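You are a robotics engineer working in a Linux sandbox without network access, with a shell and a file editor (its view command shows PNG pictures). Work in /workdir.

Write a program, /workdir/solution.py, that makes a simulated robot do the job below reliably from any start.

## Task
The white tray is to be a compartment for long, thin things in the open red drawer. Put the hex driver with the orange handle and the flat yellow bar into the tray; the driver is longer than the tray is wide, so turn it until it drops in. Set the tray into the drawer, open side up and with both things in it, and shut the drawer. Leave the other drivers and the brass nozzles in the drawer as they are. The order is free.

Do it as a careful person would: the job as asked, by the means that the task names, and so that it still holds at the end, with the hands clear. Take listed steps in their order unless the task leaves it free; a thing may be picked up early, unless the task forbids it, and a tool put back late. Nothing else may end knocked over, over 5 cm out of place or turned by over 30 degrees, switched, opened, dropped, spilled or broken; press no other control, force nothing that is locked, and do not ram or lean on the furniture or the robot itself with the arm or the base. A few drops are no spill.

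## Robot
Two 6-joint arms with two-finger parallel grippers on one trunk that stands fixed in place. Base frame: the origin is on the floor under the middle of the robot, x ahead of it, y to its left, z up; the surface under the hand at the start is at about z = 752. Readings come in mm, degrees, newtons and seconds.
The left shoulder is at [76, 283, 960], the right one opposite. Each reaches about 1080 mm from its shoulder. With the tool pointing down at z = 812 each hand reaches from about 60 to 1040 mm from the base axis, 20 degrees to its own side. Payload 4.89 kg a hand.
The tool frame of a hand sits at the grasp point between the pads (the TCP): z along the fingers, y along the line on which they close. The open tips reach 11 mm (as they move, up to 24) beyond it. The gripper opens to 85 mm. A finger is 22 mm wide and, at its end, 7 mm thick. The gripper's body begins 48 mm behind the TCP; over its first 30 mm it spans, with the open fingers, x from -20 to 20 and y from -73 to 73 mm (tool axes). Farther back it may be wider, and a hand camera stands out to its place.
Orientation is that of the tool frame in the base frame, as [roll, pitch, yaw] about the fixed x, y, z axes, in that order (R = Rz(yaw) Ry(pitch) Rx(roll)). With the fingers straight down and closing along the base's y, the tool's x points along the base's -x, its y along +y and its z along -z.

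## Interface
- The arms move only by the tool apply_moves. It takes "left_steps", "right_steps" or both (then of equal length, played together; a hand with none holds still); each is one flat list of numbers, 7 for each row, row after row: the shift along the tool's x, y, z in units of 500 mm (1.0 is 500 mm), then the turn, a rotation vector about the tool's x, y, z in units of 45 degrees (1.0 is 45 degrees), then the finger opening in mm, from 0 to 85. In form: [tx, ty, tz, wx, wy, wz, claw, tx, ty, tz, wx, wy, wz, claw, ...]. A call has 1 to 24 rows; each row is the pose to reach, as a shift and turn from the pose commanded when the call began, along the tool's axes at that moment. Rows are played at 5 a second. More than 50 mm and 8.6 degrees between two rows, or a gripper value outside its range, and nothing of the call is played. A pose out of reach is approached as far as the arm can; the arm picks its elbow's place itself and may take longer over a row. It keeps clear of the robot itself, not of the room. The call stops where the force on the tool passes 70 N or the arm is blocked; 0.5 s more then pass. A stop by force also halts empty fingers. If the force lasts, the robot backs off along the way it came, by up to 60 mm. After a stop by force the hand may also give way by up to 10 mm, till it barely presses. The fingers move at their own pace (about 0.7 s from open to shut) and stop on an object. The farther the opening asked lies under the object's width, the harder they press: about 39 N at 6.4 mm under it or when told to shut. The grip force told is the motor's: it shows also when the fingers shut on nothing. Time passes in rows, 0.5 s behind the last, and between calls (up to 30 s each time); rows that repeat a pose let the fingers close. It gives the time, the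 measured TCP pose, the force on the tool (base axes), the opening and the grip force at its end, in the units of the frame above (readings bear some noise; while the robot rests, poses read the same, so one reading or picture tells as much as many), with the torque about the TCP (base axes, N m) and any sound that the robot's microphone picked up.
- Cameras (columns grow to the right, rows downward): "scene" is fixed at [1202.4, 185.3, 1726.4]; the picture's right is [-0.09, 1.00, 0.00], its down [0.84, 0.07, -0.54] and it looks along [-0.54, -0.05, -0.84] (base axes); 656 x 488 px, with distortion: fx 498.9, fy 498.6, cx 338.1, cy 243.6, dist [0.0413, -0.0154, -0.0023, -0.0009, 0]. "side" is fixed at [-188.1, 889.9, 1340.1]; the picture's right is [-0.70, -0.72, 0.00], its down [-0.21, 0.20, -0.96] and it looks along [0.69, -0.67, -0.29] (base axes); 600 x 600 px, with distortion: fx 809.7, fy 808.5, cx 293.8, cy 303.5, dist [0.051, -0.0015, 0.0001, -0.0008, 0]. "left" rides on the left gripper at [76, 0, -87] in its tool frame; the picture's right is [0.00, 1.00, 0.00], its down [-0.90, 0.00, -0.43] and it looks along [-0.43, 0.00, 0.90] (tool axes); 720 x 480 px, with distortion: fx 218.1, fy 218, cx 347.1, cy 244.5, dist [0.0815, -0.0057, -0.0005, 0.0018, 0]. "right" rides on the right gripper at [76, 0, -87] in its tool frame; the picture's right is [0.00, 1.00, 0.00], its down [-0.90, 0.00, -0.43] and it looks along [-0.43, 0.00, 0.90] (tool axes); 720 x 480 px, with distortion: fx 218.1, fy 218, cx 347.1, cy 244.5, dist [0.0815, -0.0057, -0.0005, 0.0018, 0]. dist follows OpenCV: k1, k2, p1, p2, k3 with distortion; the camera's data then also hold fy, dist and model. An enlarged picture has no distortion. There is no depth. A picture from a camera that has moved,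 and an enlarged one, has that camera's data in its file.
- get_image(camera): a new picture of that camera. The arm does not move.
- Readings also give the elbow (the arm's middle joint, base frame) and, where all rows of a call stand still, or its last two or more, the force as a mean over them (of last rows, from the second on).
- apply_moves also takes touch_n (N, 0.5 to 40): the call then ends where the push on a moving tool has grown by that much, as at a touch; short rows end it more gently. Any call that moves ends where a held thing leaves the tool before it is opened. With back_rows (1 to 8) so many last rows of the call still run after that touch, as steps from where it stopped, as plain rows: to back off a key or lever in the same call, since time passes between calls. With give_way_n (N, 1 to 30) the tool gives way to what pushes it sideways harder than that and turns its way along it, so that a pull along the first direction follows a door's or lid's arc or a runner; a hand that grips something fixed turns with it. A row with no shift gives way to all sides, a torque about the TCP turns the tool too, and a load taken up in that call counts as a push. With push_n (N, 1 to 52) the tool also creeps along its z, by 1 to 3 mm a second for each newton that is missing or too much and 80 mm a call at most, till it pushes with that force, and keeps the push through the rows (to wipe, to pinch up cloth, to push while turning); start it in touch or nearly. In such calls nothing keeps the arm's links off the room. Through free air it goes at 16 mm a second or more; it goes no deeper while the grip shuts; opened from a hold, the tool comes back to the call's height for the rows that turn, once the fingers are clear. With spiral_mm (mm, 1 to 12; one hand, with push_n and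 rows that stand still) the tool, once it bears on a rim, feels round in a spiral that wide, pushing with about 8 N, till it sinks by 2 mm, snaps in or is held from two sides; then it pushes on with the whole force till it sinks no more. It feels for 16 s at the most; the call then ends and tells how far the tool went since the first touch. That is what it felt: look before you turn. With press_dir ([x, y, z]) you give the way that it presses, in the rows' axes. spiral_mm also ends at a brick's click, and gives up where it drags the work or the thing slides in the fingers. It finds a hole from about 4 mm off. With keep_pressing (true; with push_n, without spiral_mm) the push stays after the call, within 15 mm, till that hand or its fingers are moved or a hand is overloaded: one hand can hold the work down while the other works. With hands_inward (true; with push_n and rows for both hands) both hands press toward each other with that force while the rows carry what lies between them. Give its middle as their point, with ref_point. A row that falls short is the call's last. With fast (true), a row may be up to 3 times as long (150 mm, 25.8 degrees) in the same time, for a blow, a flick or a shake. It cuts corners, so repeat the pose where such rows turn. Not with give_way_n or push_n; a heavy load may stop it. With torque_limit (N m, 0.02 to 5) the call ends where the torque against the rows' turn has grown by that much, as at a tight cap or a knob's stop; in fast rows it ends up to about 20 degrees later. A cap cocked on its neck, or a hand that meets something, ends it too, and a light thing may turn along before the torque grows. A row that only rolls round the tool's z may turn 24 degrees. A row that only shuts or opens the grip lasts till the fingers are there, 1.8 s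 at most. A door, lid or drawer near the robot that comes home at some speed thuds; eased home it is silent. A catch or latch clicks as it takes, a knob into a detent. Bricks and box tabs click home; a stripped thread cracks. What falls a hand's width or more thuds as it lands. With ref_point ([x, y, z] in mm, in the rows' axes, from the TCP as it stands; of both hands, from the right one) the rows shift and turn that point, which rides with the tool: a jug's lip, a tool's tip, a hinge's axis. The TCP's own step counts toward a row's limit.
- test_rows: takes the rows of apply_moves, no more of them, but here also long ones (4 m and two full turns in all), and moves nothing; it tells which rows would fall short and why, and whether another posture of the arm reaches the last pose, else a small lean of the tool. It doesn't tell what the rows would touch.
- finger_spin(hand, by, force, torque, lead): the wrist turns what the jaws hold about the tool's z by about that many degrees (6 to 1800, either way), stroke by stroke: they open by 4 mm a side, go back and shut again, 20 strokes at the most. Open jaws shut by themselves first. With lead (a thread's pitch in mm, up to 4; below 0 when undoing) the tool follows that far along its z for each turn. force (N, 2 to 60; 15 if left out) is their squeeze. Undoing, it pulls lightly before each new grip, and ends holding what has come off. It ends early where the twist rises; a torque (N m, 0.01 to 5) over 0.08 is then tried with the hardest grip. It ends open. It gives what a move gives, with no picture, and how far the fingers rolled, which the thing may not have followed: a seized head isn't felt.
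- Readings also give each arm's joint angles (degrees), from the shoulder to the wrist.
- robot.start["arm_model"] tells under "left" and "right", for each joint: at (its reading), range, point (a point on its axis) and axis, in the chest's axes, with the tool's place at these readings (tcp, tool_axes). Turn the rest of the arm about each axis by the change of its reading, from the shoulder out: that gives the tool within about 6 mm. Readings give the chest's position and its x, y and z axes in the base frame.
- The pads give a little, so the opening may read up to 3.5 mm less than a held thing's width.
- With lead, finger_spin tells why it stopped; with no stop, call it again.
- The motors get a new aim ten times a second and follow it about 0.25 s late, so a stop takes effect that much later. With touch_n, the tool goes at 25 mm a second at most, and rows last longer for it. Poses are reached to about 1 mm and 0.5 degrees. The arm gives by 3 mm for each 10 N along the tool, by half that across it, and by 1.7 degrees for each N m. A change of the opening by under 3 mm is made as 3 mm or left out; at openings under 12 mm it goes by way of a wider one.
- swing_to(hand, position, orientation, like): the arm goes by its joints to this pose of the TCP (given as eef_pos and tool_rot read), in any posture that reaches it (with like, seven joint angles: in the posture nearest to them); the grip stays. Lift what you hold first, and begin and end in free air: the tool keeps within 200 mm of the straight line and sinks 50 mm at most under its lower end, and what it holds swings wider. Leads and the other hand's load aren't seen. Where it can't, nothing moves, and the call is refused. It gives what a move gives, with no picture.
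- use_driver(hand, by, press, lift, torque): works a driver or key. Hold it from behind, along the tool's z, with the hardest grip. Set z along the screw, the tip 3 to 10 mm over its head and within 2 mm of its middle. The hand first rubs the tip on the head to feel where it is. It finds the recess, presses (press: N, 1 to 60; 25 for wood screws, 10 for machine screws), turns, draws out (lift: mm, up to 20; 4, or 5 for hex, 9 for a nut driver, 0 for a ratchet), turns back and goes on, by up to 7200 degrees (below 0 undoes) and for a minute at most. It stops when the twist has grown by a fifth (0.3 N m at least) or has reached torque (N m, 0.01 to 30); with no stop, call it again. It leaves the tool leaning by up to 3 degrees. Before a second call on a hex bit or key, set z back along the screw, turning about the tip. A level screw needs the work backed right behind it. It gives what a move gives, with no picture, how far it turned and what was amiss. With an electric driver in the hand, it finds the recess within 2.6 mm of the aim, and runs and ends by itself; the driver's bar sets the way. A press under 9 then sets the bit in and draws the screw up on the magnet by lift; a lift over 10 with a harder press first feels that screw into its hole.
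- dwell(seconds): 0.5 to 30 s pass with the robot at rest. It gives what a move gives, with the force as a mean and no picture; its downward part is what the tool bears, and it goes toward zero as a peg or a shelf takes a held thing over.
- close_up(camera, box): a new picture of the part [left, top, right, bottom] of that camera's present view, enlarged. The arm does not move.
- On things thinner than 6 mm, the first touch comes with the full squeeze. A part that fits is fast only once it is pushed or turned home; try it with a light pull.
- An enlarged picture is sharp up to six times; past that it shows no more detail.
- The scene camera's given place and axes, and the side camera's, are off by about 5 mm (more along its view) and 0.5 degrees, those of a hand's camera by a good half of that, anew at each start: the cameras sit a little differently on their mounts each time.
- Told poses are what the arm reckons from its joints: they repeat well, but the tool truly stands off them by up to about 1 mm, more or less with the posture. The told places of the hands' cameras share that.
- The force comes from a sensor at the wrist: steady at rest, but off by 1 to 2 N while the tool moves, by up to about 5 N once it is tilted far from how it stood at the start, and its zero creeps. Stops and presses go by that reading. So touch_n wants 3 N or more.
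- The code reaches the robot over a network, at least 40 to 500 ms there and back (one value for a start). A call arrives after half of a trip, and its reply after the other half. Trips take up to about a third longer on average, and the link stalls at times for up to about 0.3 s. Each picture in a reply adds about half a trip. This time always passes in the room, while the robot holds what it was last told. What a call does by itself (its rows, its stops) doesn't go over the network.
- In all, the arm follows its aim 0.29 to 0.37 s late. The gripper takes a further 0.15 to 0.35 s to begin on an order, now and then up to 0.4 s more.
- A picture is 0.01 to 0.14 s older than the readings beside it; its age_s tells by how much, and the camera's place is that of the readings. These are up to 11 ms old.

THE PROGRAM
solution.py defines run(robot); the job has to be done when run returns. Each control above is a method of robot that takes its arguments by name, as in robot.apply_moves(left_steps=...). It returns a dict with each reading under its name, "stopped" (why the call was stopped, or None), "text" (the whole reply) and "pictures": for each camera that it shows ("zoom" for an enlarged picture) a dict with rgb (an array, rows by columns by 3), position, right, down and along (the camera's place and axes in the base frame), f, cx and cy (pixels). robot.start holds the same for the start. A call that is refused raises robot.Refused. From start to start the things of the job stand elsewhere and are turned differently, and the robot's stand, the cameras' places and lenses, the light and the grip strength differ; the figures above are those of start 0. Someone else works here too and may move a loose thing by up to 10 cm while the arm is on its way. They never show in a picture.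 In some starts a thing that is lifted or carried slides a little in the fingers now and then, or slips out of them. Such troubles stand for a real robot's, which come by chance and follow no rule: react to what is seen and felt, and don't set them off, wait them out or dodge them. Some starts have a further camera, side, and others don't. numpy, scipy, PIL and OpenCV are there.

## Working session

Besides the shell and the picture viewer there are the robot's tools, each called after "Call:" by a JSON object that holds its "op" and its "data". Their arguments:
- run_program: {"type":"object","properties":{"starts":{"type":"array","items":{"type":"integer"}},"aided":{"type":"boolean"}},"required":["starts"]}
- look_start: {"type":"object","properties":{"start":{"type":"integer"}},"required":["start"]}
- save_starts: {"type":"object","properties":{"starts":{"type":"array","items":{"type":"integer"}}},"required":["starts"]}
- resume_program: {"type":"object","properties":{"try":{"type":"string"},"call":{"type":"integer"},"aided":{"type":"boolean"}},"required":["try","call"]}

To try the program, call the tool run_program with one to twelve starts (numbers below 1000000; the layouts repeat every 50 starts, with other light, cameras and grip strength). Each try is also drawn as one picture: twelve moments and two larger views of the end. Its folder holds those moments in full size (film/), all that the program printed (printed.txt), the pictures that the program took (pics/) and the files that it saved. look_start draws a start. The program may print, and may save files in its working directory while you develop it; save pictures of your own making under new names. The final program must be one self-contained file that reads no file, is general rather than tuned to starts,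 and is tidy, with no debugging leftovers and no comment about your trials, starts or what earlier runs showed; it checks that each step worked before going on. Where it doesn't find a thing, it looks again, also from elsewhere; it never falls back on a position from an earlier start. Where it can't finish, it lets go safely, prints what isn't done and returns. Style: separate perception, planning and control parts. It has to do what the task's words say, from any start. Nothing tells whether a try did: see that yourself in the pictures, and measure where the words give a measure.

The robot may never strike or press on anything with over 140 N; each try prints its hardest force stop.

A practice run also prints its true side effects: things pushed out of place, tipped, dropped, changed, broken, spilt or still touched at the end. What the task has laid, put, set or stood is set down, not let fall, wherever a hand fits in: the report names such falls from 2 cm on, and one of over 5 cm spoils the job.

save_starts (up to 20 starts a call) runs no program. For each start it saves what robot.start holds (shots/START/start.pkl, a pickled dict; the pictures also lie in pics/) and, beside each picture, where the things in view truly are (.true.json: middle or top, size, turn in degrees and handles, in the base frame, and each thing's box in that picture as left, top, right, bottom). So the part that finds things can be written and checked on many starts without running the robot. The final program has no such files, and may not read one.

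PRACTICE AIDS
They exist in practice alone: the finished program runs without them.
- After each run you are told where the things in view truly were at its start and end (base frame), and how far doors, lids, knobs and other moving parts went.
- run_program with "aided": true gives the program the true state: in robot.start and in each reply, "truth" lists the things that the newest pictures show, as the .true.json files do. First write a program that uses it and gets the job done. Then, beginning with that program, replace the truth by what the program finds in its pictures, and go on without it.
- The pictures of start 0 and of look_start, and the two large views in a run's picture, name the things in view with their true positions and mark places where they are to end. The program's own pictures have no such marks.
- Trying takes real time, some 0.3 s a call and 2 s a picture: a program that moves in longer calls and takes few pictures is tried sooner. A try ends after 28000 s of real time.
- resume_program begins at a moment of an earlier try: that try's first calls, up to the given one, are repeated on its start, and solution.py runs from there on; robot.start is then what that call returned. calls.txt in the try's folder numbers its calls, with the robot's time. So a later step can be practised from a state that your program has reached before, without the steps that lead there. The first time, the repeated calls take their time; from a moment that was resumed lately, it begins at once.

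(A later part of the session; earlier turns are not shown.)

View /workdir/v/hand.png

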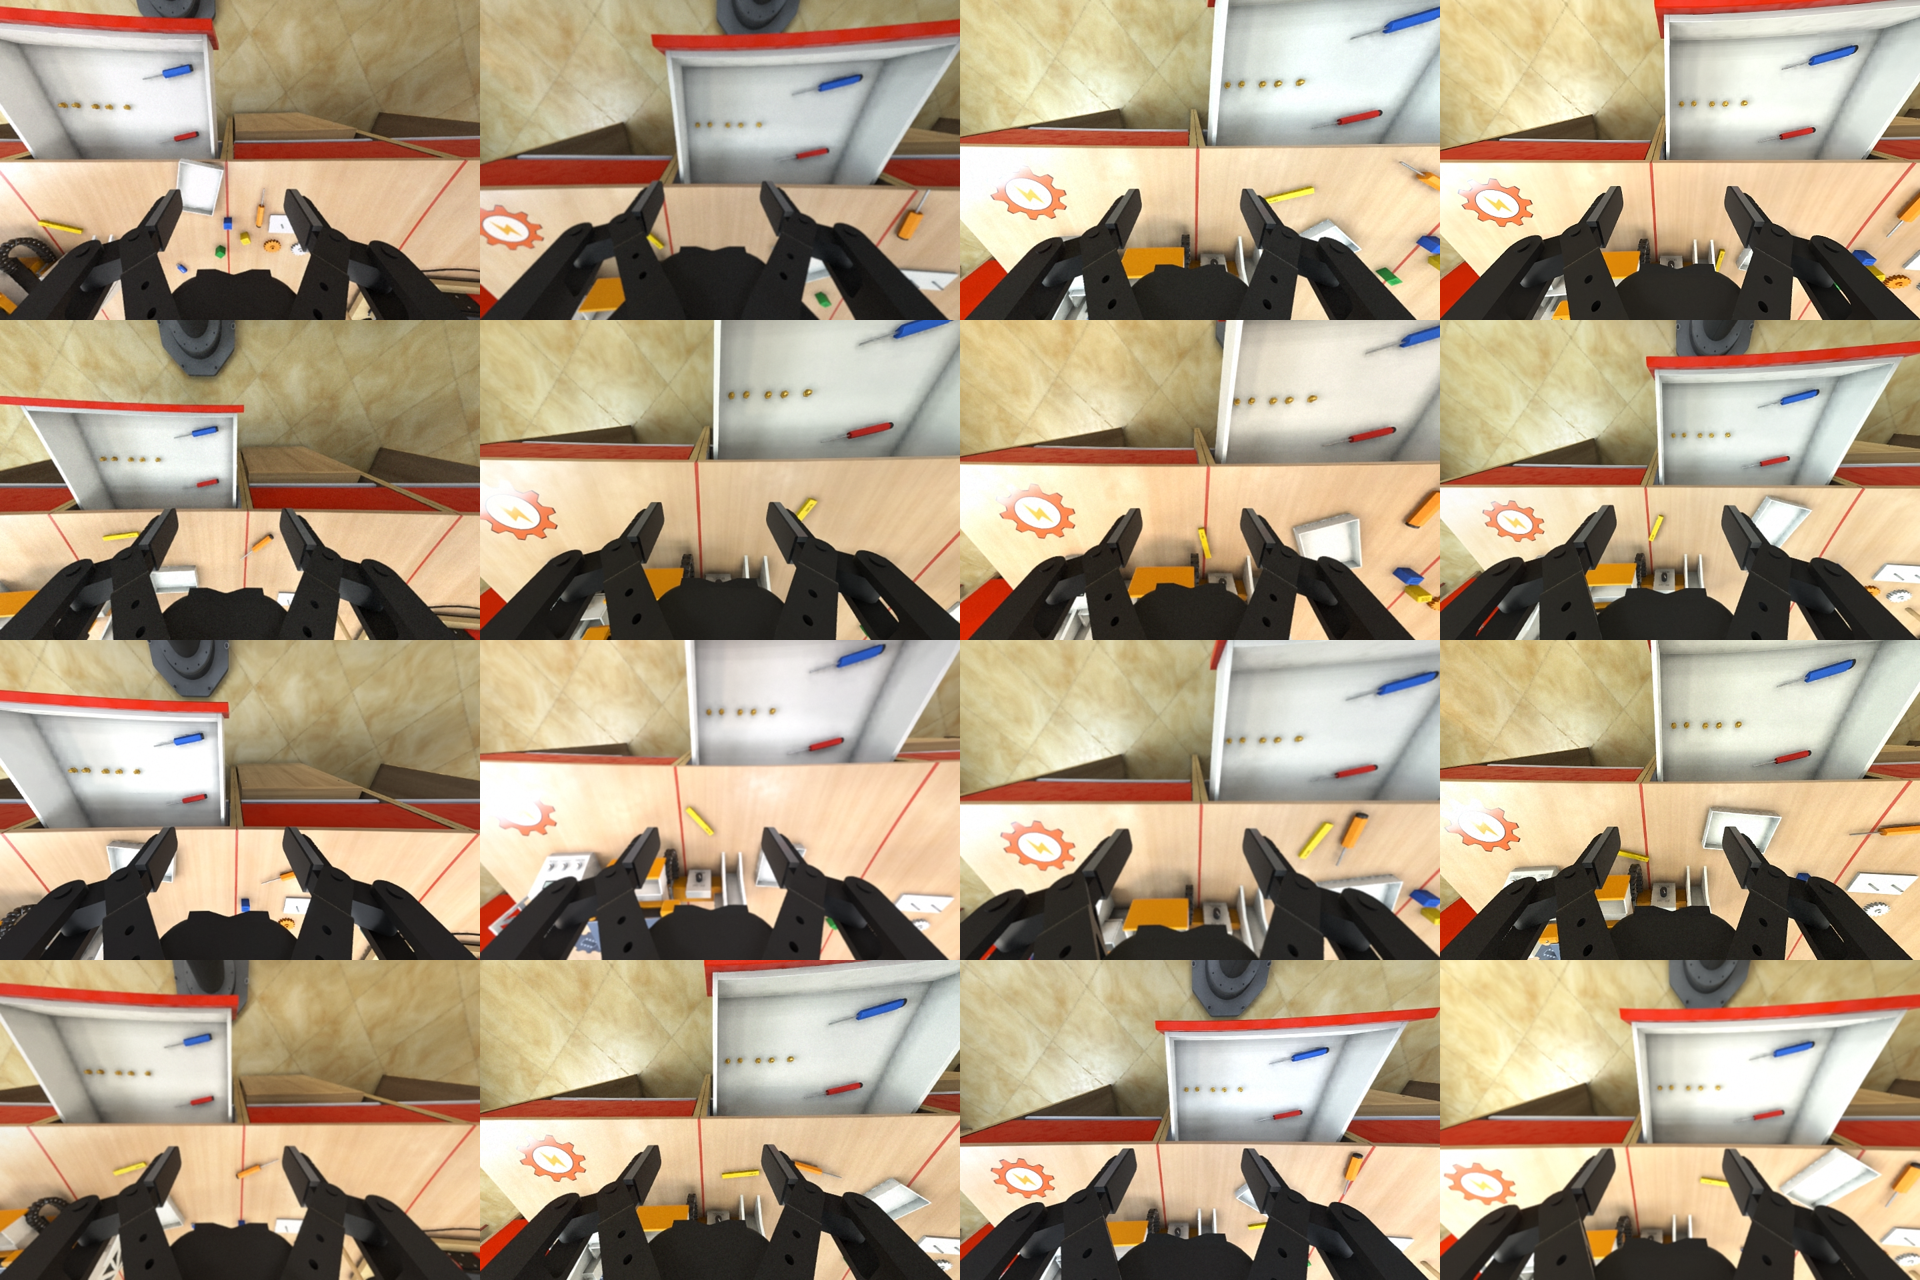

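```bash
cd /workdir; mkdir -p dev; cat > dev/core0.py <<'E'
import numpy as np, pickle, time
from scipy.spatial.transform import Rotation as Rot

def pose_of(r, hand):
    T=np.eye(4); T[:3,:3]=Rot.from_euler('xyz',r[hand+'_tool_rot'],degrees=True).as_matrix(); T[:3,3]=r[hand+'_eef_pos']; return T
def mk(p, yaw=0, pitch=0, roll=0):
    """yaw 0: camera toward the robot; pitch>0: fingers point away from the camera side"""
    R=Rot.from_euler('z',yaw,degrees=True).as_matrix()@np.diag([-1.,1,-1])@Rot.from_euler('y',-pitch,degrees=True).as_matrix()@Rot.from_euler('x',roll,degrees=True).as_matrix()
    T=np.eye(4);T[:3,:3]=R;T[:3,3]=p;return T
class B:
    def __init__(s,robot):
        s.robot=robot; s.r=robot.start; s.gap={'left':85,'right':85}
    def move(s,hand,T,gap=None,step=45,**kw):
        if gap is not None: s.gap[hand]=gap
        A=pose_of(s.r,hand)
        d=A[:3,:3].T@(T[:3,3]-A[:3,3]); w=Rot.from_matrix(A[:3,:3].T@T[:3,:3]).as_rotvec(degrees=True)
        n=int(max(1,np.ceil(np.linalg.norm(d)/step),np.ceil(np.linalg.norm(w)/8.2)))
        n=min(n,24)
        rows=[]
        for i in range(1,n+1): rows+=list(d*i/n/500)+list(w*i/n/45)+[s.gap[hand]]
        t=time.time()
        s.r=s.robot.apply_moves(**{hand+'_steps':[float(x) for x in rows]},**kw)
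        E=pose_of(s.r,hand)
        print(hand,'t',s.r['time_s'],'n',n,'err',np.round(E[:3,3]-T[:3,3],1),'ang',round(np.degrees(Rot.from_matrix(E[:3,:3].T@T[:3,:3]).magnitude()),2),'F',s.r[hand+'_contact_force'],'gap',s.r[hand+'_finger_gap'],s.r[hand+'_gripper_force'],'q',s.r[hand+'_joint angles'],'stop',s.r['stopped'],list(s.r.get('pictures',{})),'real',round(time.time()-t,1))
        return s.r
E
cat > dev/e1.py <<'E'
def run(robot):
    b=B(robot)
    r=b.move('left',mk([620,200,1250],0,20))
    print(r['text'])
    r=robot.get_image(camera='left'); print(r['text']); print(list(r))
    r=robot.close_up(camera='left',box=[240,100,480,260]); print(r['text']); print({k:(v if k!='rgb' else v.shape) for k,v in r['pictures']['zoom'].items()})
    r=robot.close_up(camera='scene',box=[290,280,420,390]); print({k:(v if k!='rgb' else v.shape) for k,v in r['pictures']['zoom'].items()})
    r=robot.close_up(camera='scene',box=[240,400,370,450]); print({k:(v if k!='rgb' else v.shape) for k,v in r['pictures']['zoom'].items()})
    r=robot.close_up(camera='scene',box=[0,0,656,488]); print({k:(v if k!='rgb' else v.shape) for k,v in r['pictures']['zoom'].items()})
    b.move('right',mk([650,-330,1250],0,35)); robot.get_image(camera='right')
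    b.move('right',mk([750,-330,1050],0,50)); robot.get_image(camera='right')
    b.move('right',mk([800,-500,1300],0,20)); robot.get_image(camera='right')
    b.move('right',mk([500,-500,1200],0,0))
    b.move('left',mk([850,100,1200],-60,30)); robot.get_image(camera='left')
    b.move('left',mk([900,200,1050],0,0)); robot.get_image(camera='left')
    for g in (85,40,0):
        b.move('left',mk([800,150,1000],0,0),gap=g); b.move('left',mk([800,150,1000],0,0),gap=g)
        robot.get_image(camera='left')
        robot.get_image(camera='side')
        robot.get_image(camera='scene')
    print(robot.test_rows(left_steps=[-0.5,0,0,0,0,0,85])['text'])
E
cat dev/core0.py dev/e1.py > solution.py
```

```text
(no output)
```

Call:
{"op": "run_program", "data": {"starts": [0], "aided": true}}

```text
start 0: the program ran to its end; ended at 36 s after 33 calls; force stops 0; side effects: none; picture: runs/003_start0/film.png
truly, at the start (base frame, mm): hex driver middle [1020.0, 121.0, 910.0], turned 95.0 degrees; white sorting tray top [859.0, 187.0, 903.0], turned -91.0 degrees; test bar middle [748.0, 88.0, 905.0], turned 90.0 degrees; sorting tray middle [859.0, 187.0, 911.0], turned -91.0 degrees; inside of the third island drawer top [594.0, 17.0, 752.0], turned -90.0 degrees; third island drawer middle [536.0, 17.0, 784.0], slid to 300.0 (shut 0.0, open 312.0); brass nozzle middle [548.0, -103.0, 762.0], turned -84.0 degrees; brass nozzle middle [549.0, -64.0, 762.0], turned -76.0 degrees; brass nozzle middle [547.0, -157.0, 762.0], turned -104.0 degrees; hex driver middle [647.0, 132.0, 762.0], turned -77.0 degrees; brass nozzle middle [548.0, -193.0, 762.0], turned -77.0 degrees; brass nozzle middle [548.0, -10.0, 762.0], turned -97.0 degrees; hex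 driver middle [456.0, 137.0, 762.0], turned -78.0 degrees
truly, at the end (base frame, mm): hex driver middle [1020.0, 121.0, 910.0], turned 95.0 degrees; white sorting tray top [859.0, 187.0, 903.0], turned -91.0 degrees; test bar middle [748.0, 88.0, 905.0], turned 90.0 degrees; sorting tray middle [859.0, 187.0, 911.0], turned -91.0 degrees; inside of the third island drawer top [594.0, 17.0, 752.0], turned -90.0 degrees; third island drawer middle [536.0, 17.0, 784.0], slid to 300.0 (shut 0.0, open 312.0); hex driver middle [647.0, 132.0, 762.0], turned -77.0 degrees; printed cube middle [1036.0, 310.0, 914.0], turned 0.0 degrees; third pull-out board middle [878.0, 17.0, 681.0], slid to 0.0 (shut 0.0, open 300.0); memory stick middle [1140.0, 120.0, 905.0], turned 30.0 degrees; brass nozzle middle [548.0, -10.0, 762.0], turned -97.0 degrees; printed cube middle [1106.0, 370.0, 914.0], turned 25.0 degrees; printed cube middle [1176.0, 280.0, 914.0], turned 50.0 degrees; brass nozzle middle [549.0, -64.0, 762.0], turned -76.0 degrees; hex driver middle [456.0, 137.0, 762.0], turned -78.0 degrees; brass nozzle middle [548.0, -103.0, 762.0], turned -84.0 degrees
truly, parts that move: third island drawer slides from 0 (shut) to 312 (open) mm: 300 at the start, 300 to 300 on the way, 300 at the end; white printer print head slides from -90 (shut) to 90 (open) mm: 0 at the start, 0 to 0 on the way, 0 at the end; white printer gantry slides from -100 (shut) to 10 (open) mm: -0 at the start, -0 to -0 on the way, -0 at the end; white printer model dial turns from 0 (shut) to 60 (open) degrees: -0 at the start, -0 to -0 on the way, -0 at the end; white printer bed carriage slides from -50 (shut) to 30 (open) mm: -0 at the start, -0 to -0 on the way, -0 at the end; white printer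 home button slides from 0 (shut) to 3 (open) mm: -0 at the start, -0 to -0 on the way, -0 at the end; white printer load and eject button slides from 0 (shut) to 3 (open) mm: -0 at the start, -0 to -0 on the way, -0 at the end; fourth island drawer slides from 0 (shut) to 312 (open) mm: 0 at the start, 0 to 0 on the way, 0 at the end
5]), 'f': 2219.1, 'cx': 252.7, 'cy': -161.9, 'age_s': 0.048, 'rgb': (489, 656, 3)}
{'position': array([1202.4,  185.3, 1726.4]), 'right': array([-0.0885,  0.9961,  0.    ]), 'down': array([ 0.8382,  0.0745, -0.5403]), 'along': array([-0.5382, -0.0478, -0.8415]), 'f': 2526.8, 'cx': 494.5, 'cy': -671.7, 'age_s': 0.05, 'rgb': (489, 656, 3)}
{'position': array([1202.4,  185.3, 1726.4]), 'right': array([-0.0885,  0.9961,  0.    ]), 'down': array([ 0.8382,  0.0745, -0.5403]), 'along': array([-0.5382, -0.0478, -0.8415]), 'f': 503.8, 'cx': 337.1, 'cy': 243.1, 'age_s': 0.099, 'rgb': (489, 656, 3)}
right t 6.7 n 7 err [-0.4 -0.2  0. ] ang 0.14 F [0.7, 0.5, -2.0] gap 85.3 0.1 q [-5.7, -4.7, 0.0, 93.6, 123.8, 86.7, -4.6] stop None [] real 1.4
right t 9.0 n 5 err [-0.5  0.1  0.3] ang 0.22 F [0.6, 1.0, -2.1] gap 85.3 0.1 q [-5.0, 16.2, 0.0, 111.2, 177.1, 86.3, -3.1] stop None [] real 1.5
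right t 12.0 n 7 err [ 0.6  0.  -1.1] ang 0.15 F [-0.1, -0.1, -0.8] gap 85.3 0.1 q [-18.6, 27.2, 0.0, 39.4, 85.8, 83.8, -17.6] stop None [] real 1.3
right t 14.9 n 8 err [-0.7 -0.3  0.3] ang 0.41 F [0.4, -0.5, 0.2] gap 85.3 0.1 q [-28.0, -8.5, 0.0, 89.4, 81.1, 89.7, -28.2] stop None [] real 1.9
left t 17.4 n 8 err [-0.9 -1.3  1. ] ang 0.36 F [0.5, -2.9, 1.7] gap 85.3 0.1 q [6.4, 40.1, 0.0, 36.2, 95.2, 66.4, -49.9] stop None [] real 1.6
left t 21.3 n 9 err [-5.7 -7.2  9.2] ang 5.59 F [0.2, -0.7, 0.3] gap 85.3 0.0 q [5.9, 63.4, 0.0, 4.7, 70.4, 88.7, 1.0] stop None [] real 1.9
left t 23.6 n 3 err [ 0.5 -0.7  0.6] ang 0.33 F [-0.1, -0.3, 0.2] gap 85.3 0.0 q [10.3, 42.1, 0.0, 52.8, 95.2, 90.0, 10.4] stop None [] real 1.0
left t 25.6 n 1 err [-0.4  0.   0.7] ang 0.37 F [0.4, -0.2, -0.5] gap 85.3 0.1 q [10.2, 42.3, 0.0, 52.3, 94.3, 89.8, 10.2] stop None [] real 1.6
left t 28.6 n 1 err [ 0.6  0.2 -0.2] ang 0.32 F [0.5, -0.1, 0.4] gap 40.3 0.0 q [10.3, 42.3, 0.0, 52.5, 94.8, 90.3, 10.4] stop None [] real 1.3
left t 29.7 n 1 err [-0.4 -1.  -0.3] ang 0.22 F [0.4, 0.1, -0.1] gap 40.3 0.0 q [10.3, 42.1, 0.0, 52.9, 95.2, 89.8, 10.3] stop None [] real 0.8
left t 32.8 n 1 err [-0.6  0.2 -0.1] ang 0.28 F [0.3, -0.2, -0.4] gap 0.0 28.3 q [10.2, 42.0, 0.0, 53.1, 95.2, 89.8, 10.2] stop None [] real 1.6
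left t 33.9 n 1 err [0.5 0.1 0.7] ang 0.5 F [0.0, 0.0, 0.3] gap 0.0 28.5 q [10.3, 42.6, 0.0, 51.7, 93.8, 90.2, 10.3] stop None [] real 1.1
left hand would fall short: row 1 (row 1: joint 3 at its end (1 is at the shoulder); short by 157.0 mm and 0.0 degrees; no clear posture reaches the last pose from here)
```

```bash
cd /workdir; ls runs/003_start0 runs/003_start0/pics; head -c 3500 runs/003_start0/printed.txt; cat runs/003_start0/calls.txt | head
```

```text
runs/003_start0:
calls.txt
film
film.png
pics
printed.txt
solution.py

runs/003_start0/pics:
000_left.json
000_left.png
000_right.json
000_right.png
000_scene.json
000_scene.png
000_side.json
000_side.png
002_left.json
002_left.png
003_zoom.json
003_zoom.png
004_zoom.json
004_zoom.png
005_zoom.json
005_zoom.png
006_zoom.json
006_zoom.png
009_right.json
009_right.png
011_right.json
011_right.png
014_right.json
014_right.png
018_left.json
018_left.png
020_left.json
020_left.png
024_left.json
024_left.png
025_side.json
025_side.png
026_scene.json
026_scene.png
029_left.json
029_left.png
030_side.json
030_side.png
031_scene.json
031_scene.png
034_left.json
034_left.png
035_side.json
035_side.png
036_scene.json
036_scene.png
left t 1.8 n 5 err [-0.3  0.   0. ] ang 0.36 F [0.1, -0.4, 0.0] gap 85.3 0.1 q [10.1, 3.5, 0.0, 77.8, 101.1, 93.6, 9.8] stop None [] real 1.1
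time_s: 1.8
left_eef_pos: [619.7, 200.0, 1250.0]
left_tool_rot: [179.9, 20.1, -179.7]
left_contact_force: [0.1, -0.4, 0.0]
left_ft_torque: [0.04, 0.03, 0.01]
left_finger_gap: 85.3
left_gripper_force: 0.1
left_joint angles: [10.1, 3.5, 0.0, 77.8, 101.1, 93.6, 9.8]
left_elbow: [84.8, 408.1, 1384.1]
right_eef_pos: [462.9, -104.8, 1164.4]
right_tool_rot: [180.0, 0.1, 180.0]
right_contact_force: [0.3, -0.1, -0.1]
right_ft_torque: [0.01, 0.04, -0.01]
right_finger_gap: 85.3
right_gripper_force: 0.1
right_joint angles: [22.9, 0.3, 0.0, 86.6, 86.9, 90.0, 22.9]
right_elbow: [58.9, -413.1, 1385.0]
left joints allow a turn about the tool's z of: [180.0, -160.0]
chest position: [0.1, 0.1, 960.1]
chest axes: [[1.0, 0.0, -0.0001], [0.0, 1.0, -0.0001], [0.0001, 0.0001, 1.0]]
taken
['stopped', 'text', 'taken', 'truth', 'pictures']
3.07 times; it has an f, cx and cy of its own
{'position': array([ 518.1,  199.3, 1305.3]), 'right': array([-4.4e-03,  1.0e+00, -8.0e-04]), 'down': array([0.6986, 0.0036, 0.7155]), 'along': array([ 0.7155,  0.0026, -0.6987]), 'f': 670.3, 'cx': 323.8, 'cy': 432.1, 'age_s': 0.05, 'rgb': (482, 720, 3)}
{'position': array([1202.4,  185.3, 1726.4]), 'right': array([-0.0885,  0.9961,  0.    ]), 'down': array([ 0.8382,  0.0745, -0.5403]), 'along': array([-0.5382, -0.0478, -0.8415]), 'f': 2219.1, 'cx': 252.7, 'cy': -161.9, 'age_s': 0.048, 'rgb': (489, 656, 3)}
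{'position': array([1202.4,  185.3, 1726.4]), 'right': array([-0.0885,  0.9961,  0.    ]), 'down': array([ 0.8382,  0.0745, -0.5403]), 'along': array([-0.5382, -0.0478, -0.8415]), 'f': 2526.8, 'cx': 494.5, 'cy': -671.7, 'age_s': 0.05, 'rgb': (489, 656, 3)}
{'position': array([1202.4,  185.3, 1726.4]), 'right': array([-0.0885,  0.9961,  0.    ]), 'down': array([ 0.8382,  0.0745, -0.5403]), 'along': array([-0.5382, -0.0478, -0.8415]), 'f': 503.8, 'cx': 337.1, 'cy': 243.1, 'age_s': 0.099, 'rgb': (489, 656, 3)}
right t 6.7 n 7 err [-0.4 -0.2  0. ] ang 0.14 F [0.7, 0.5, -2.0] gap 85.3 0.1 q [-5.7, -4.7, 0.0, 93.6, 123.8, 86.7, -4.6] stop None [] real 1.4
right t 9.0 n 5 err [-0.5  0.1  0.3] ang 0.22 F [0.6, 1.0, -2.1] gap 85.3 0.1 q [-5.0, 16.2, 0.0, 111.2, 177.1, 86.3, -3.1] stop None [] real 1.5
right t 12.0 n 7 err [ 0.6  0.  -1.1] ang 0.15 F [-0.1, -0.1, -0.8] gap 85.3 0.1 q [-18.6, 27.2, 0.0, 39.4, 85.8, 83.8, -17.6] stop None [] real 1.3
right t 14.9 n 8 err [-0.7 -0.3  0.3] ang 0.41 F [0.4, -0.5, 0.2] gap 85.3 0.1 q [-28.0, -8.5, 0.0, 89.4, 81.1, 89.7, -28.2] stop None [] real 1.9
left t 17.4 n 8 err [-0.9 -1.3  1. ] ang 0.36 F [0.5, -2.9, 1.7] gap 85.3 0.1 q [6.4, 40.1, 0.0, 36.2, 95.2, 66.4, -49.9] stop None [] real 1.6
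left t 21.3 n 9 err [-5.7 -7.2  9.2] ang 5.59 F [0.2, -0.7, 0.3] gap 85.3 0.0 q [5.9, 63.4, 0.0, 4.7, 70.4, 88.7, 1.0] stop None [] real 1.9
left t 23.6 n 3 err [ 0.5 -0.7  0.6] ang 0.33 F [-0.1, -0.3, 0.2] gap 85.3 0.0 q [10.3, 42.1, 0.0, 52.8, 95.2, 90.0, 10.4] stop None [] real 1.0
left t 25.6 n 1 err [-0.4  0.   0.7] ang 0.37 F [0.4, -0.2, -0.5] gap 85.3 0.1 q [10.2, 42.3, 0.0, 52.3, 94.3, 89.8, 10.2] stop None [] real 1.6
left t 28.6 n 1 err [ 0.6  0.2 -0.2] ang 0.32 F [0.5, -0.1, 0.4] gap 40.3 0.0 q [10.3, 42.3, 0.0, 52.5, 94.8, 90.3, 10.4] stop None [] real 1.3
left t 29.7 n 1 err [-0.4 -1.  -0.3] ang 0.22 F [0.4, 0.1, -0.1] gap 40.3 0.0 q [10.3, 42.1, 0.0, 52.9, 95.2, 89.8, 10.3] stop None [] real 0.8
left t 32.1 1.8 s apply_moves
2 2.1 s get_image
3 2.6 s close_up
4 3.1 s close_up
5 3.5 s close_up
6 4.0 s close_up
7 6.7 s apply_moves
8 7.0 s get_image
9 9.0 s apply_moves
10 9.4 s get_image
```

```bash
cd /workdir; cat > dev/tile.py <<'E'
import sys
from PIL import Image, ImageDraw
out=sys.argv[1]; cols=int(sys.argv[2]); w=int(sys.argv[3]); fs=sys.argv[4:]
ims=[Image.open(f).convert('RGB') for f in fs]
ims=[i.resize((w,int(i.height*w/i.width)),Image.LANCZOS) for i in ims]
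h=max(i.height for i in ims); rows=(len(ims)+cols-1)//cols
W=Image.new('RGB',(w*cols,h*rows))
for k,i in enumerate(ims):
    ImageDraw.Draw(i).text((3,3),fs[k].split('/')[-1],fill=(255,0,255))
    W.paste(i,(w*(k%cols),h*(k//cols)))
W.save(out)
E
P=runs/003_start0/pics; python3 dev/tile.py v/a.png 3 660 $P/002_left.png $P/003_zoom.png $P/004_zoom.png $P/005_zoom.png $P/009_right.png $P/011_right.png $P/014_right.png $P/018_left.png $P/020_left.png $P/024_left.png $P/029_left.png $P/034_left.png
```

```text
(no output)
```

View /workdir/v/a.png

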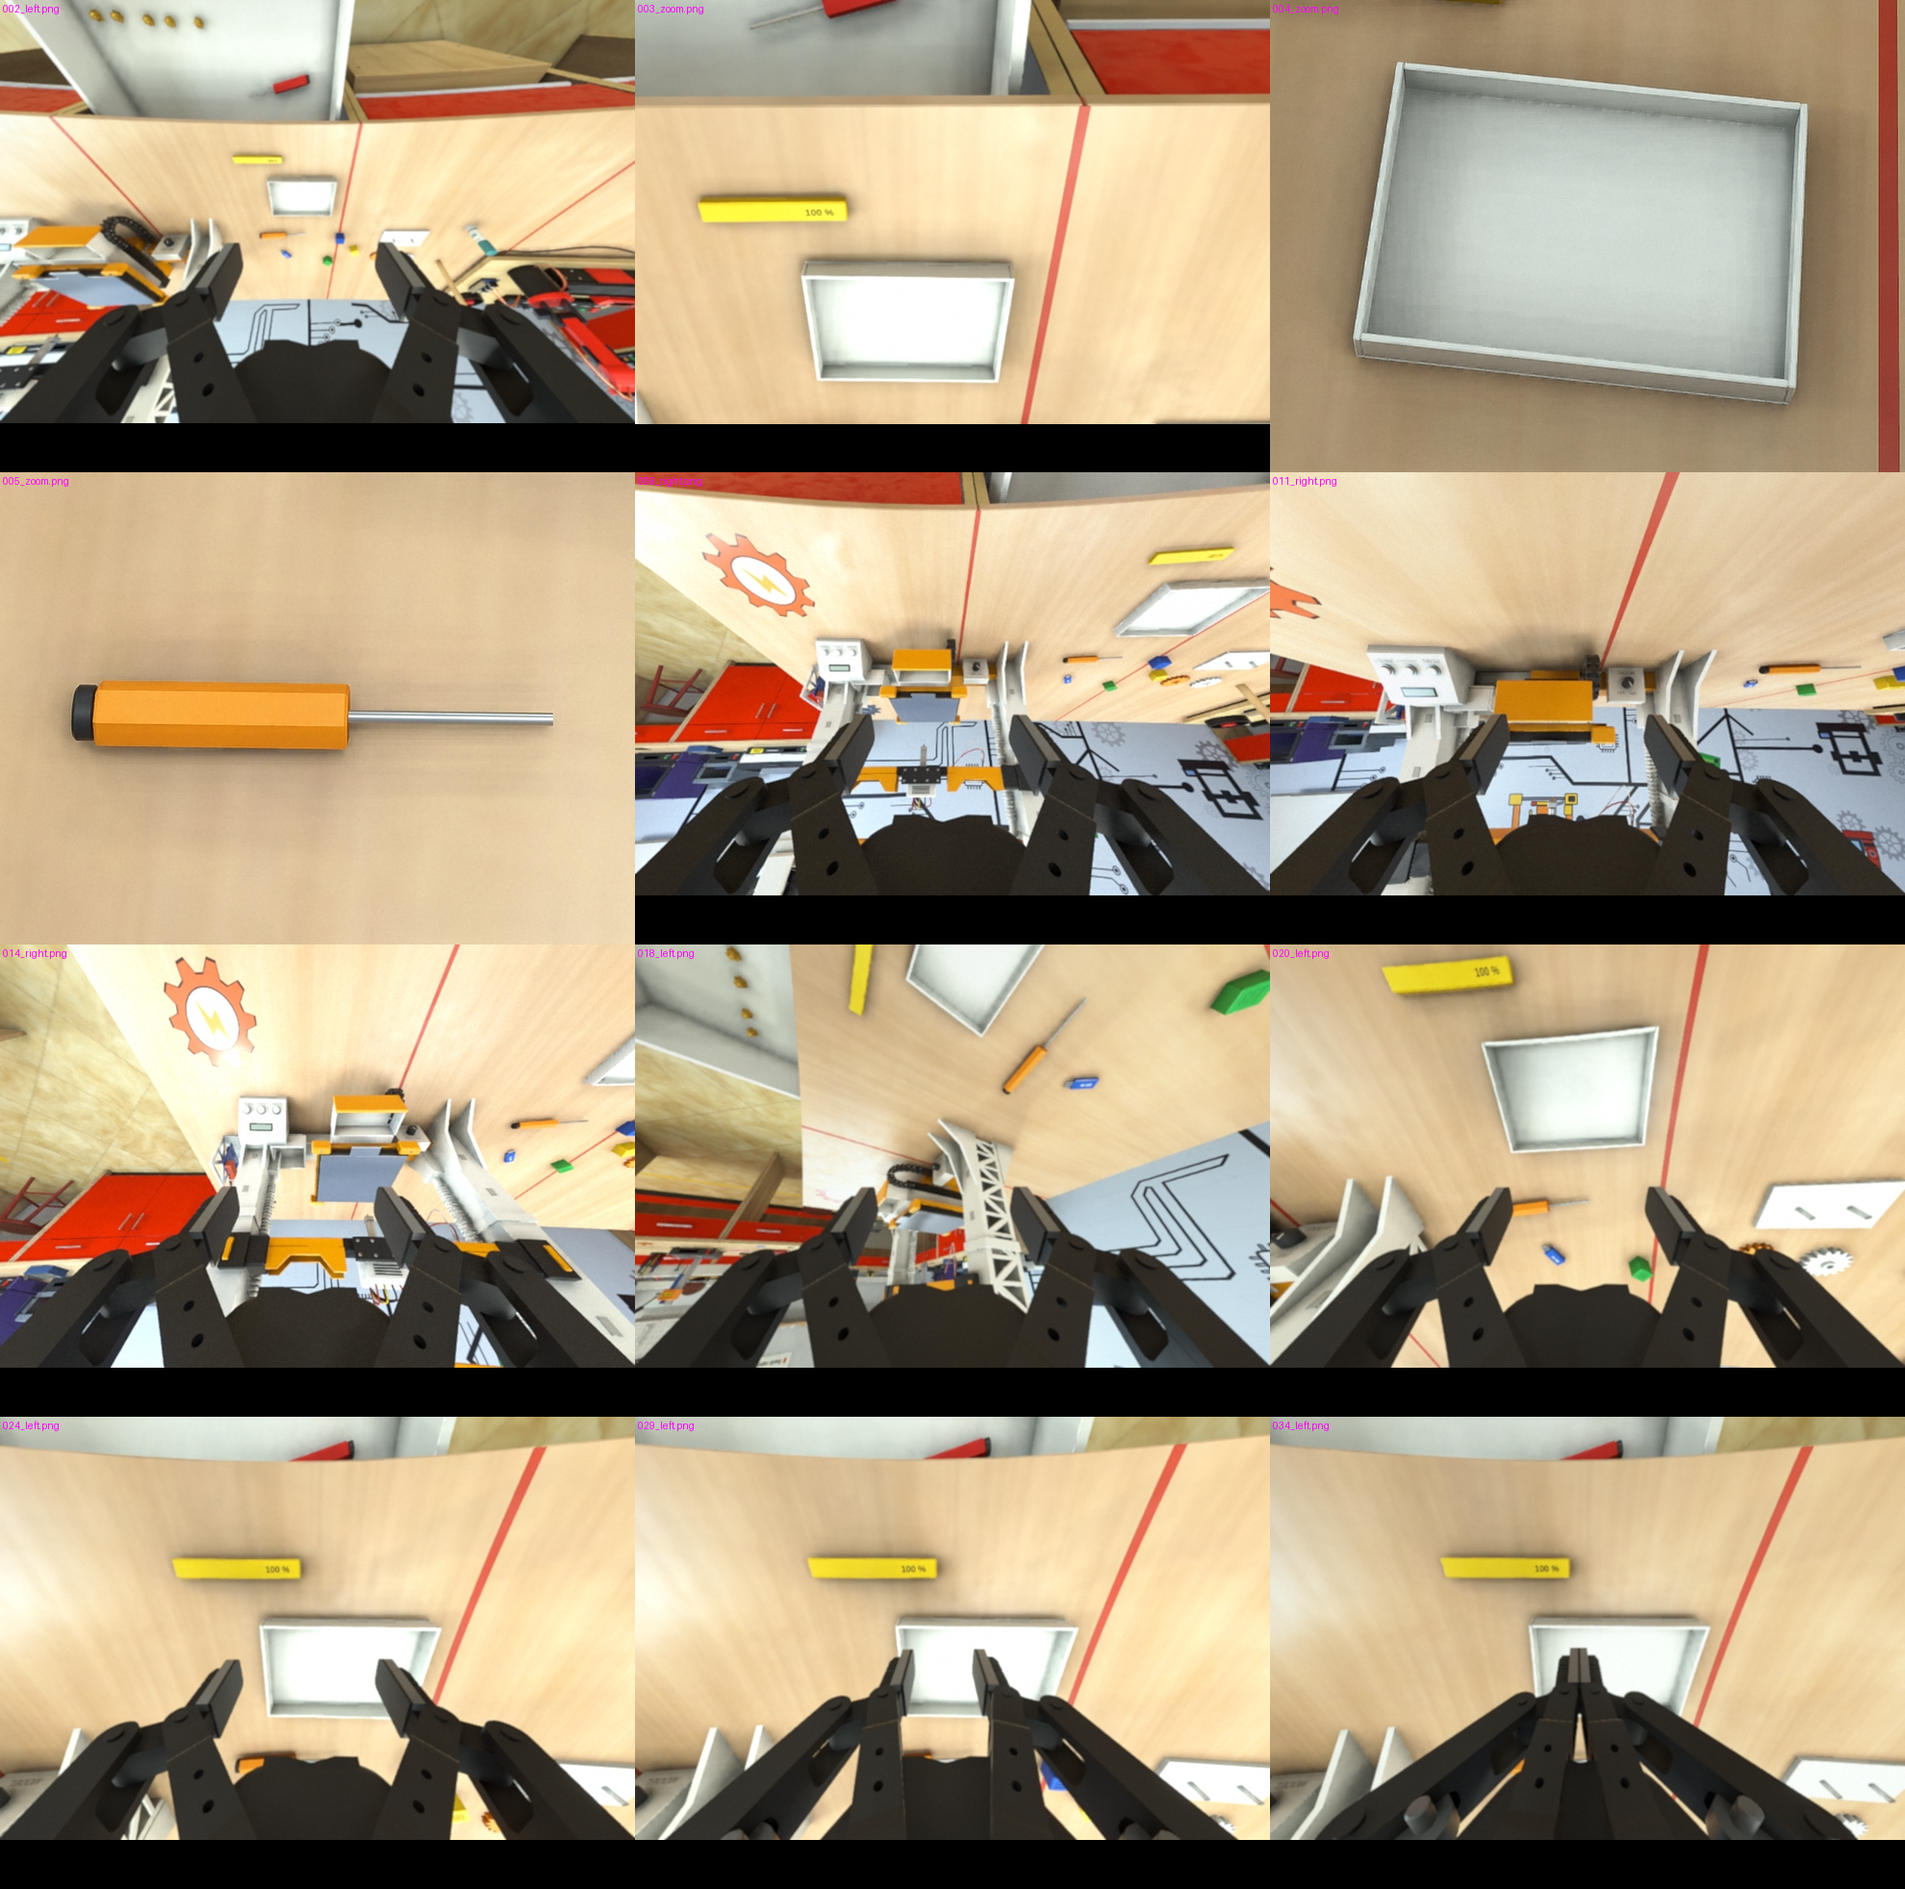

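```bash
cd /workdir; cat > dev/util.py <<'E'
import numpy as np, json, pickle, glob, cv2
from PIL import Image, ImageDraw
def load(png):
    c=json.load(open(png[:-4]+'.json')); c={k:(np.array(v) if isinstance(v,list) else v) for k,v in c.items()}
    c['rgb']=np.array(Image.open(png).convert('RGB')); return c
def truth(s):
    th={}
    for f in sorted(glob.glob(f'/workdir/shots/{s}/pics/*.true.json')):
        for t in json.load(open(f))['things']:
            th[(t['name'],tuple(t.get('centre',t.get('top'))))]=t
    return list(th.values())
def offset(s):
    t=[t for t in truth(s) if t['name'].startswith('inside')][0]
    return np.array(t['top'])-[594,17,752]
def shot(s,cam,shift=True):
    c=dict(pickle.load(open(f'/workdir/shots/{s}/start.pkl','rb'))['pictures'][cam])
    if shift: c['position']=c['position']-offset(s)
    return c
def K(c): return np.array([[c['f'],0,c['cx']],[0,c.get('fy',c['f']),c['cy']],[0,0,1.]])
def Rm(c):
    R=np.array([c['right'],c['down'],c['along']]); u,_,v=np.linalg.svd(R); return u@v
def proj(c,P):
    P=np.asarray(P,float).reshape(-1,3); q=(P-c['position'])@Rm(c).T
    x=q[:,0]/q[:,2]; y=q[:,1]/q[:,2]; k1,k2,p1,p2,k3=c.get('dist',np.zeros(5)); r2=x*x+y*y
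    g=1+k1*r2+k2*r2*r2+k3*r2**3
    xd=x*g+2*p1*x*y+p2*(r2+2*x*x); yd=y*g+p1*(r2+2*y*y)+2*p2*x*y
    uv=np.c_[xd*c['f']+c['cx'],yd*c.get('fy',c['f'])+c['cy']]
    uv[(q[:,2]<1)|(r2>5)]=np.nan
    return uv
def ray(c,uv):
    n=cv2.undistortPoints(np.array(uv,float).reshape(-1,1,2),K(c),np.array(c.get('dist',np.zeros(5)),float)).reshape(-1,2)
    d=np.c_[n,np.ones(len(n))]@Rm(c); return d/np.linalg.norm(d,axis=1)[:,None]
def back(c,uv,z,ax=2):
    d=ray(c,uv); return c['position']+d*((z-c['position'][ax])/d[:,ax])[:,None]
def tri(*obs):
    A=np.zeros((3,3));b=np.zeros(3)
    for c,uv in obs:
        d=ray(c,uv)[0]; M=np.eye(3)-np.outer(d,d); A+=M;b+=M@c['position']
    p=np.linalg.solve(A,b); return p.round(0),[np.round(proj(c,p)[0]-uv,1) for c,uv in obs]
def ortho(c,xr,yr,z,s):
    xs=np.arange(xr[0],xr[1],s);ys=np.arange(yr[0],yr[1],s)
    X,Y=np.meshgrid(xs,ys,indexing='ij'); uv=proj(c,np.c_[X.ravel(),Y.ravel(),np.full(X.size,z)]).astype(np.float32)
    uv=np.nan_to_num(uv,nan=-10)
    return cv2.remap(c['rgb'],uv[:,0].reshape(X.shape),uv[:,1].reshape(X.shape),cv2.INTER_CUBIC)
def drawboxes(c,boxes,scale=1,T=np.eye(4)):
    im=cv2.resize(c['rgb'],None,fx=scale,fy=scale,interpolation=cv2.INTER_CUBIC)
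    cols=[(255,0,255),(0,255,0),(0,120,255),(255,0,0),(0,255,255),(255,255,0),(0,0,0)]
    for k,b in enumerate(boxes):
        x,y,z=b[0:2],b[2:4],b[4:6]
        for ax in range(3):
            for i in (0,1):
                for j in (0,1):
                    t=np.linspace(0,1,20); r=[x,y,z]; o=[a for a in range(3) if a!=ax]
                    P=np.zeros((20,3)); P[:,ax]=r[ax][0]+t*(r[ax][1]-r[ax][0]); P[:,o[0]]=r[o[0]][i]; P[:,o[1]]=r[o[1]][j]
                    uv=proj(c,P@T[:3,:3].T+T[:3,3]); uv=uv[~np.isnan(uv[:,0])]
                    if len(uv)>1: cv2.polylines(im,[np.int32(((uv+.5)*scale-.5)*8)],False,cols[k%7],1,cv2.LINE_AA,3)
    return im
def tile(ims,cols,out):
    h=max(i.shape[0] for i in ims);w=max(i.shape[1] for i in ims);rows=(len(ims)+cols-1)//cols
    W=np.zeros((h*rows,w*cols,3),np.uint8)
    for k,i in enumerate(ims): W[h*(k//cols):h*(k//cols)+i.shape[0],w*(k%cols):w*(k%cols)+i.shape[1]]=i
    Image.fromarray(W).save(out)
def crop(c,box,scale):
    l,t,r,b=box; im=cv2.resize(c['rgb'][t:b,l:r],None,fx=scale,fy=scale,interpolation=cv2.INTER_CUBIC)
    st=20 if scale>=2.5 else 50
    for u in range((l//st+1)*st,r,st):
        x=int((u-l+.5)*scale); cv2.line(im,(x,0),(x,8),(255,0,255)); cv2.putText(im,str(u),(x-10,20),0,.35,(255,0,255))
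    for v in range((t//st+1)*st,b,st):
        y=int((v-t+.5)*scale); cv2.line(im,(0,y),(8,y),(255,0,255)); cv2.putText(im,str(v),(10,y+4),0,.35,(255,0,255))
    return im
E
cat > dev/e2.py <<'E'
def run(robot):
    b=B(robot)
    def z(h,box): robot.close_up(camera=h,box=box)
    # printer from the front, above, and from the left
    b.move('left',mk([500,400,1200]))
    b.move('right',mk([640,-300,1000],0,62)); z('right',[200,80,500,280])
    b.move('right',mk([640,-300,1250],0,62)); z('right',[200,80,500,280])
    b.move('right',mk([640,-150,1400],0,65)); z('right',[170,20,560,280])
    b.move('right',mk([800,-300,1400],0,-10)); z('right',[170,20,560,280])
    b.move('right',mk([500,-500,1200],0,0))
    b.move('left',mk([850,200,1050],-80,55)); z('left',[200,80,500,280])
    b.move('left',mk([850,300,1350],-70,65)); z('left',[170,20,560,280])
    b.move('left',mk([650,300,1150],0,0))
    # drawer
    b.move('left',mk([600,17,1150],0,-20)); z('left',[170,20,560,280])
    b.move('left',mk([520,450,950],-90,45)); z('left',[170,20,560,280])
    b.move('left',mk([330,400,950],-50,45)); z('left',[170,20,560,280])
    # own hand seen by the other
    b.move('left',mk([500,300,1100],0,0))
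    b.move('left',mk([500,150,1100],0,0),gap=40)
    b.move('right',mk([500,-250,1150],90,0))
    b.move('right',mk([500,-200,1050],90,75)); z('right',[200,60,500,260]); robot.get_image(camera='right')
    b.move('left',mk([500,150,1100],90,0),gap=40); z('right',[200,60,500,260])
    b.move('left',mk([500,150,1100],90,0),gap=0); b.move('left',mk([500,150,1100],90,0),gap=0); z('right',[200,60,500,260])
E
cat dev/core0.py dev/e2.py > solution.py
```

```text
(no output)
```

Call:
{"op": "run_program", "data": {"starts": [0]}}

```text
start 0: the program ran to its end; ended at 56 s after 32 calls; force stops 0; side effects: none; picture: runs/004_start0/film.png
truly, at the start (base frame, mm): hex driver middle [1020.0, 121.0, 910.0], turned 95.0 degrees; white sorting tray top [859.0, 187.0, 903.0], turned -91.0 degrees; test bar middle [748.0, 88.0, 905.0], turned 90.0 degrees; sorting tray middle [859.0, 187.0, 911.0], turned -91.0 degrees; inside of the third island drawer top [594.0, 17.0, 752.0], turned -90.0 degrees; third island drawer middle [536.0, 17.0, 784.0], slid to 300.0 (shut 0.0, open 312.0); brass nozzle middle [548.0, -103.0, 762.0], turned -84.0 degrees; brass nozzle middle [549.0, -64.0, 762.0], turned -76.0 degrees; brass nozzle middle [547.0, -157.0, 762.0], turned -104.0 degrees; hex driver middle [647.0, 132.0, 762.0], turned -77.0 degrees; brass nozzle middle [548.0, -193.0, 762.0], turned -77.0 degrees; brass nozzle middle [548.0, -10.0, 762.0], turned -97.0 degrees; hex driver middle [456.0, 137.0, 762.0], turned -78.0 degrees
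truly, at the end (base frame, mm): hex driver middle [1020.0, 121.0, 910.0], turned 95.0 degrees; white sorting tray top [859.0, 187.0, 903.0], turned -91.0 degrees; test bar middle [748.0, 88.0, 905.0], turned 90.0 degrees; sorting tray middle [859.0, 187.0, 911.0], turned -91.0 degrees; inside of the third island drawer top [594.0, 17.0, 752.0], turned -90.0 degrees; third island drawer middle [536.0, 17.0, 784.0], slid to 300.0 (shut 0.0, open 312.0); brass nozzle middle [548.0, -193.0, 762.0], turned -77.0 degrees; brass nozzle middle [547.0, -157.0, 762.0], turned -104.0 degrees; brass nozzle middle [548.0, -103.0, 762.0], turned -84.0 degrees; brass nozzle middle [549.0, -64.0, 762.0], turned -76.0 degrees; hex driver middle [456.0, 137.0, 762.0], turned -78.0 degrees; brass nozzle middle [548.0, -10.0, 762.0], turned -97.0 degrees; hex driver middle [647.0, 132.0, 762.0], turned -77.0 degrees
truly, parts that move: third island drawer slides from 0 (shut) to 312 (open) mm: 300 at the start, 300 to 300 on the way, 300 at the end; white printer model dial turns from 0 (shut) to 60 (open) degrees: -0 at the start, -0 to -0 on the way, -0 at the end; fourth island drawer slides from 0 (shut) to 312 (open) mm: 0 at the start, 0 to 0 on the way, 0 at the end; white printer home button slides from 0 (shut) to 3 (open) mm: -0 at the start, -0 to -0 on the way, -0 at the end; white printer bed carriage slides from -50 (shut) to 30 (open) mm: -0 at the start, -0 to -0 on the way, -0 at the end; white printer load and eject button slides from 0 (shut) to 3 (open) mm: -0 at the start, -0 to -0 on the way, -0 at the end; white printer print head slides from -90 (shut) to 90 (open) mm: 0 at the start, 0 to 0 on the way, 0 at the end; white printer gantry slides from -100 (shut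) to 10 (open) mm: -0 at the start, -0 to -0 on the way, -0 at the end
, -1.2] stop None [] real 1.4
right t 6.5 n 6 err [ 0.  -0.4 -0.2] ang 0.4 F [0.8, 1.5, -3.3] gap 85.3 0.1 q [-2.0, -8.5, 0.0, 114.0, 167.3, 88.6, -0.8] stop None [] real 1.7
right t 8.8 n 5 err [-1.2  0.6  0. ] ang 0.26 F [0.5, 0.6, -2.8] gap 85.3 0.0 q [19.7, -0.8, 0.0, 86.7, 149.6, 107.8, 8.8] stop None [] real 1.5
right t 11.8 n 10 err [-62.7  58.1  -0.1] ang 29.5 F [0.3, -0.3, -0.6] gap 85.3 0.0 q [4.3, 36.8, 0.0, 4.5, 60.8, 91.5, 3.8] stop None [] real 2.0
right t 15.3 n 9 err [ 0.2  0.5 -0.9] ang 0.46 F [0.7, 0.1, 0.5] gap 85.3 0.0 q [-27.8, -8.2, 0.0, 89.2, 81.0, 89.7, -28.1] stop None [] real 1.6
left t 18.7 n 12 err [ 0.7  0.6 -0.6] ang 0.32 F [2.1, -2.8, 1.6] gap 85.3 0.0 q [-8.4, 39.0, 0.0, 66.8, 107.8, 34.9, -87.1] stop None [] real 1.9
left t 21.7 n 8 err [-0.7 -0.5  0.1] ang 0.35 F [2.1, -3.7, 1.8] gap 85.3 0.0 q [-17.5, 34.1, 0.0, 36.1, 75.1, 25.3, -84.7] stop None [] real 3.3
left t 25.4 n 12 err [-0.4 -1.4  1.2] ang 0.37 F [0.7, 0.1, 0.2] gap 85.3 0.0 q [-1.3, 12.8, 0.0, 74.6, 87.7, 89.9, -1.1] stop None [] real 2.6
left t 28.6 n 7 err [ 0.2  1.2 -0.5] ang 0.14 F [-0.5, 0.4, -0.4] gap 85.3 0.0 q [22.4, 37.3, 0.0, 36.2, 55.1, 82.4, 21.1] stop None [] real 2.6
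left t 33.5 n 14 err [-1.1 -1.9  0.9] ang 0.32 F [1.8, -2.2, 1.7] gap 85.3 0.0 q [-38.9, 8.6, 0.0, 112.9, 89.3, 56.8, -138.5] stop None [] real 2.3
left t 36.7 n 5 err [21.9  7.3 -0.2] ang 4.5 F [1.8, -3.0, 1.1] gap 85.3 0.1 q [-68.9, -40.4, 0.0, 147.3, 78.2, 53.8, -133.0] stop None [] real 1.7
left t 40.1 n 9 err [-0.3 -1.  -0.2] ang 0.14 F [-0.5, -0.2, 0.3] gap 85.3 0.2 q [-1.7, -7.4, 0.0, 103.2, 95.9, 90.0, -1.9] stop None [] real 1.6
left t 41.7 n 4 err [-1.  -0.1  0.1] ang 0.32 F [0.0, 0.1, -0.4] gap 40.3 0.1 q [16.7, 1.2, 0.0, 95.0, 96.2, 90.3, 16.7] stop None [] real 1.7
right t 44.8 n 11 err [ 0.2 -0.3 -0.8] ang 0.1 F [0.3, -0.3, 0.5] gap 85.3 0.0 q [4.7, -5.3, 0.0, 94.1, 88.8, 90.1, -85.3] stop None [] real 2.6
right t 47.8 n 10 err [ 0.1 -0.3  0.2] ang 0.24 F [-0.1, -1.7, 2.3] gap 85.3 0.0 q [-19.6, 2.0, 0.0, 117.6, 68.8, 24.4, -143.5] stop None [] real 2.3
left t 51.7 n 11 err [0.2 0.5 0.2] ang 0.22 F [0.0, -0.4, 0.1] gap 40.3 0.1 q [16.4, 1.3, 0.0, 94.9, 96.0, 89.9, 106.3] stop None [] real 2.1
left t 53.9 n 1 err [ 0.3 -0.5  0.2] ang 0.3 F [0.1, -0.2, 0.2] gap 0.0 28.6 q [16.5, 1.4, 0.0, 94.8, 95.9, 89.9, 106.5] stop None [] real 1.3
left t 55.0 n 1 err [0.1 0.5 0.3] ang 0.3 F [0.2, -0.3, 0.6] gap 0.0 28.6 q [16.5, 1.1, 0.0, 95.2, 96.6, 90.1, 106.5] stop None [] real 1.1
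```

```bash
cd /workdir; python3 -c "
import sys; sys.path.insert(0,'dev')
from util import *
fs=sorted(glob.glob('runs/004_start0/pics/*zoom.png')); print(fs)
ims=[]
for f in fs:
    c=load(f); im=crop(c,(0,0,720,480),1); cv2.putText(im,f[-12:-9],(650,470),0,.8,(255,0,255),2); ims.append(im)
tile(ims[:6],2,'v/a.png'); tile(ims[6:],2,'v/b.png')
"
```

```text
['runs/004_start0/pics/003_zoom.png', 'runs/004_start0/pics/006_zoom.png', 'runs/004_start0/pics/008_zoom.png', 'runs/004_start0/pics/011_zoom.png', 'runs/004_start0/pics/015_zoom.png', 'runs/004_start0/pics/017_zoom.png', 'runs/004_start0/pics/021_zoom.png', 'runs/004_start0/pics/024_zoom.png', 'runs/004_start0/pics/026_zoom.png', 'runs/004_start0/pics/033_zoom.png', 'runs/004_start0/pics/036_zoom.png', 'runs/004_start0/pics/040_zoom.png']
```

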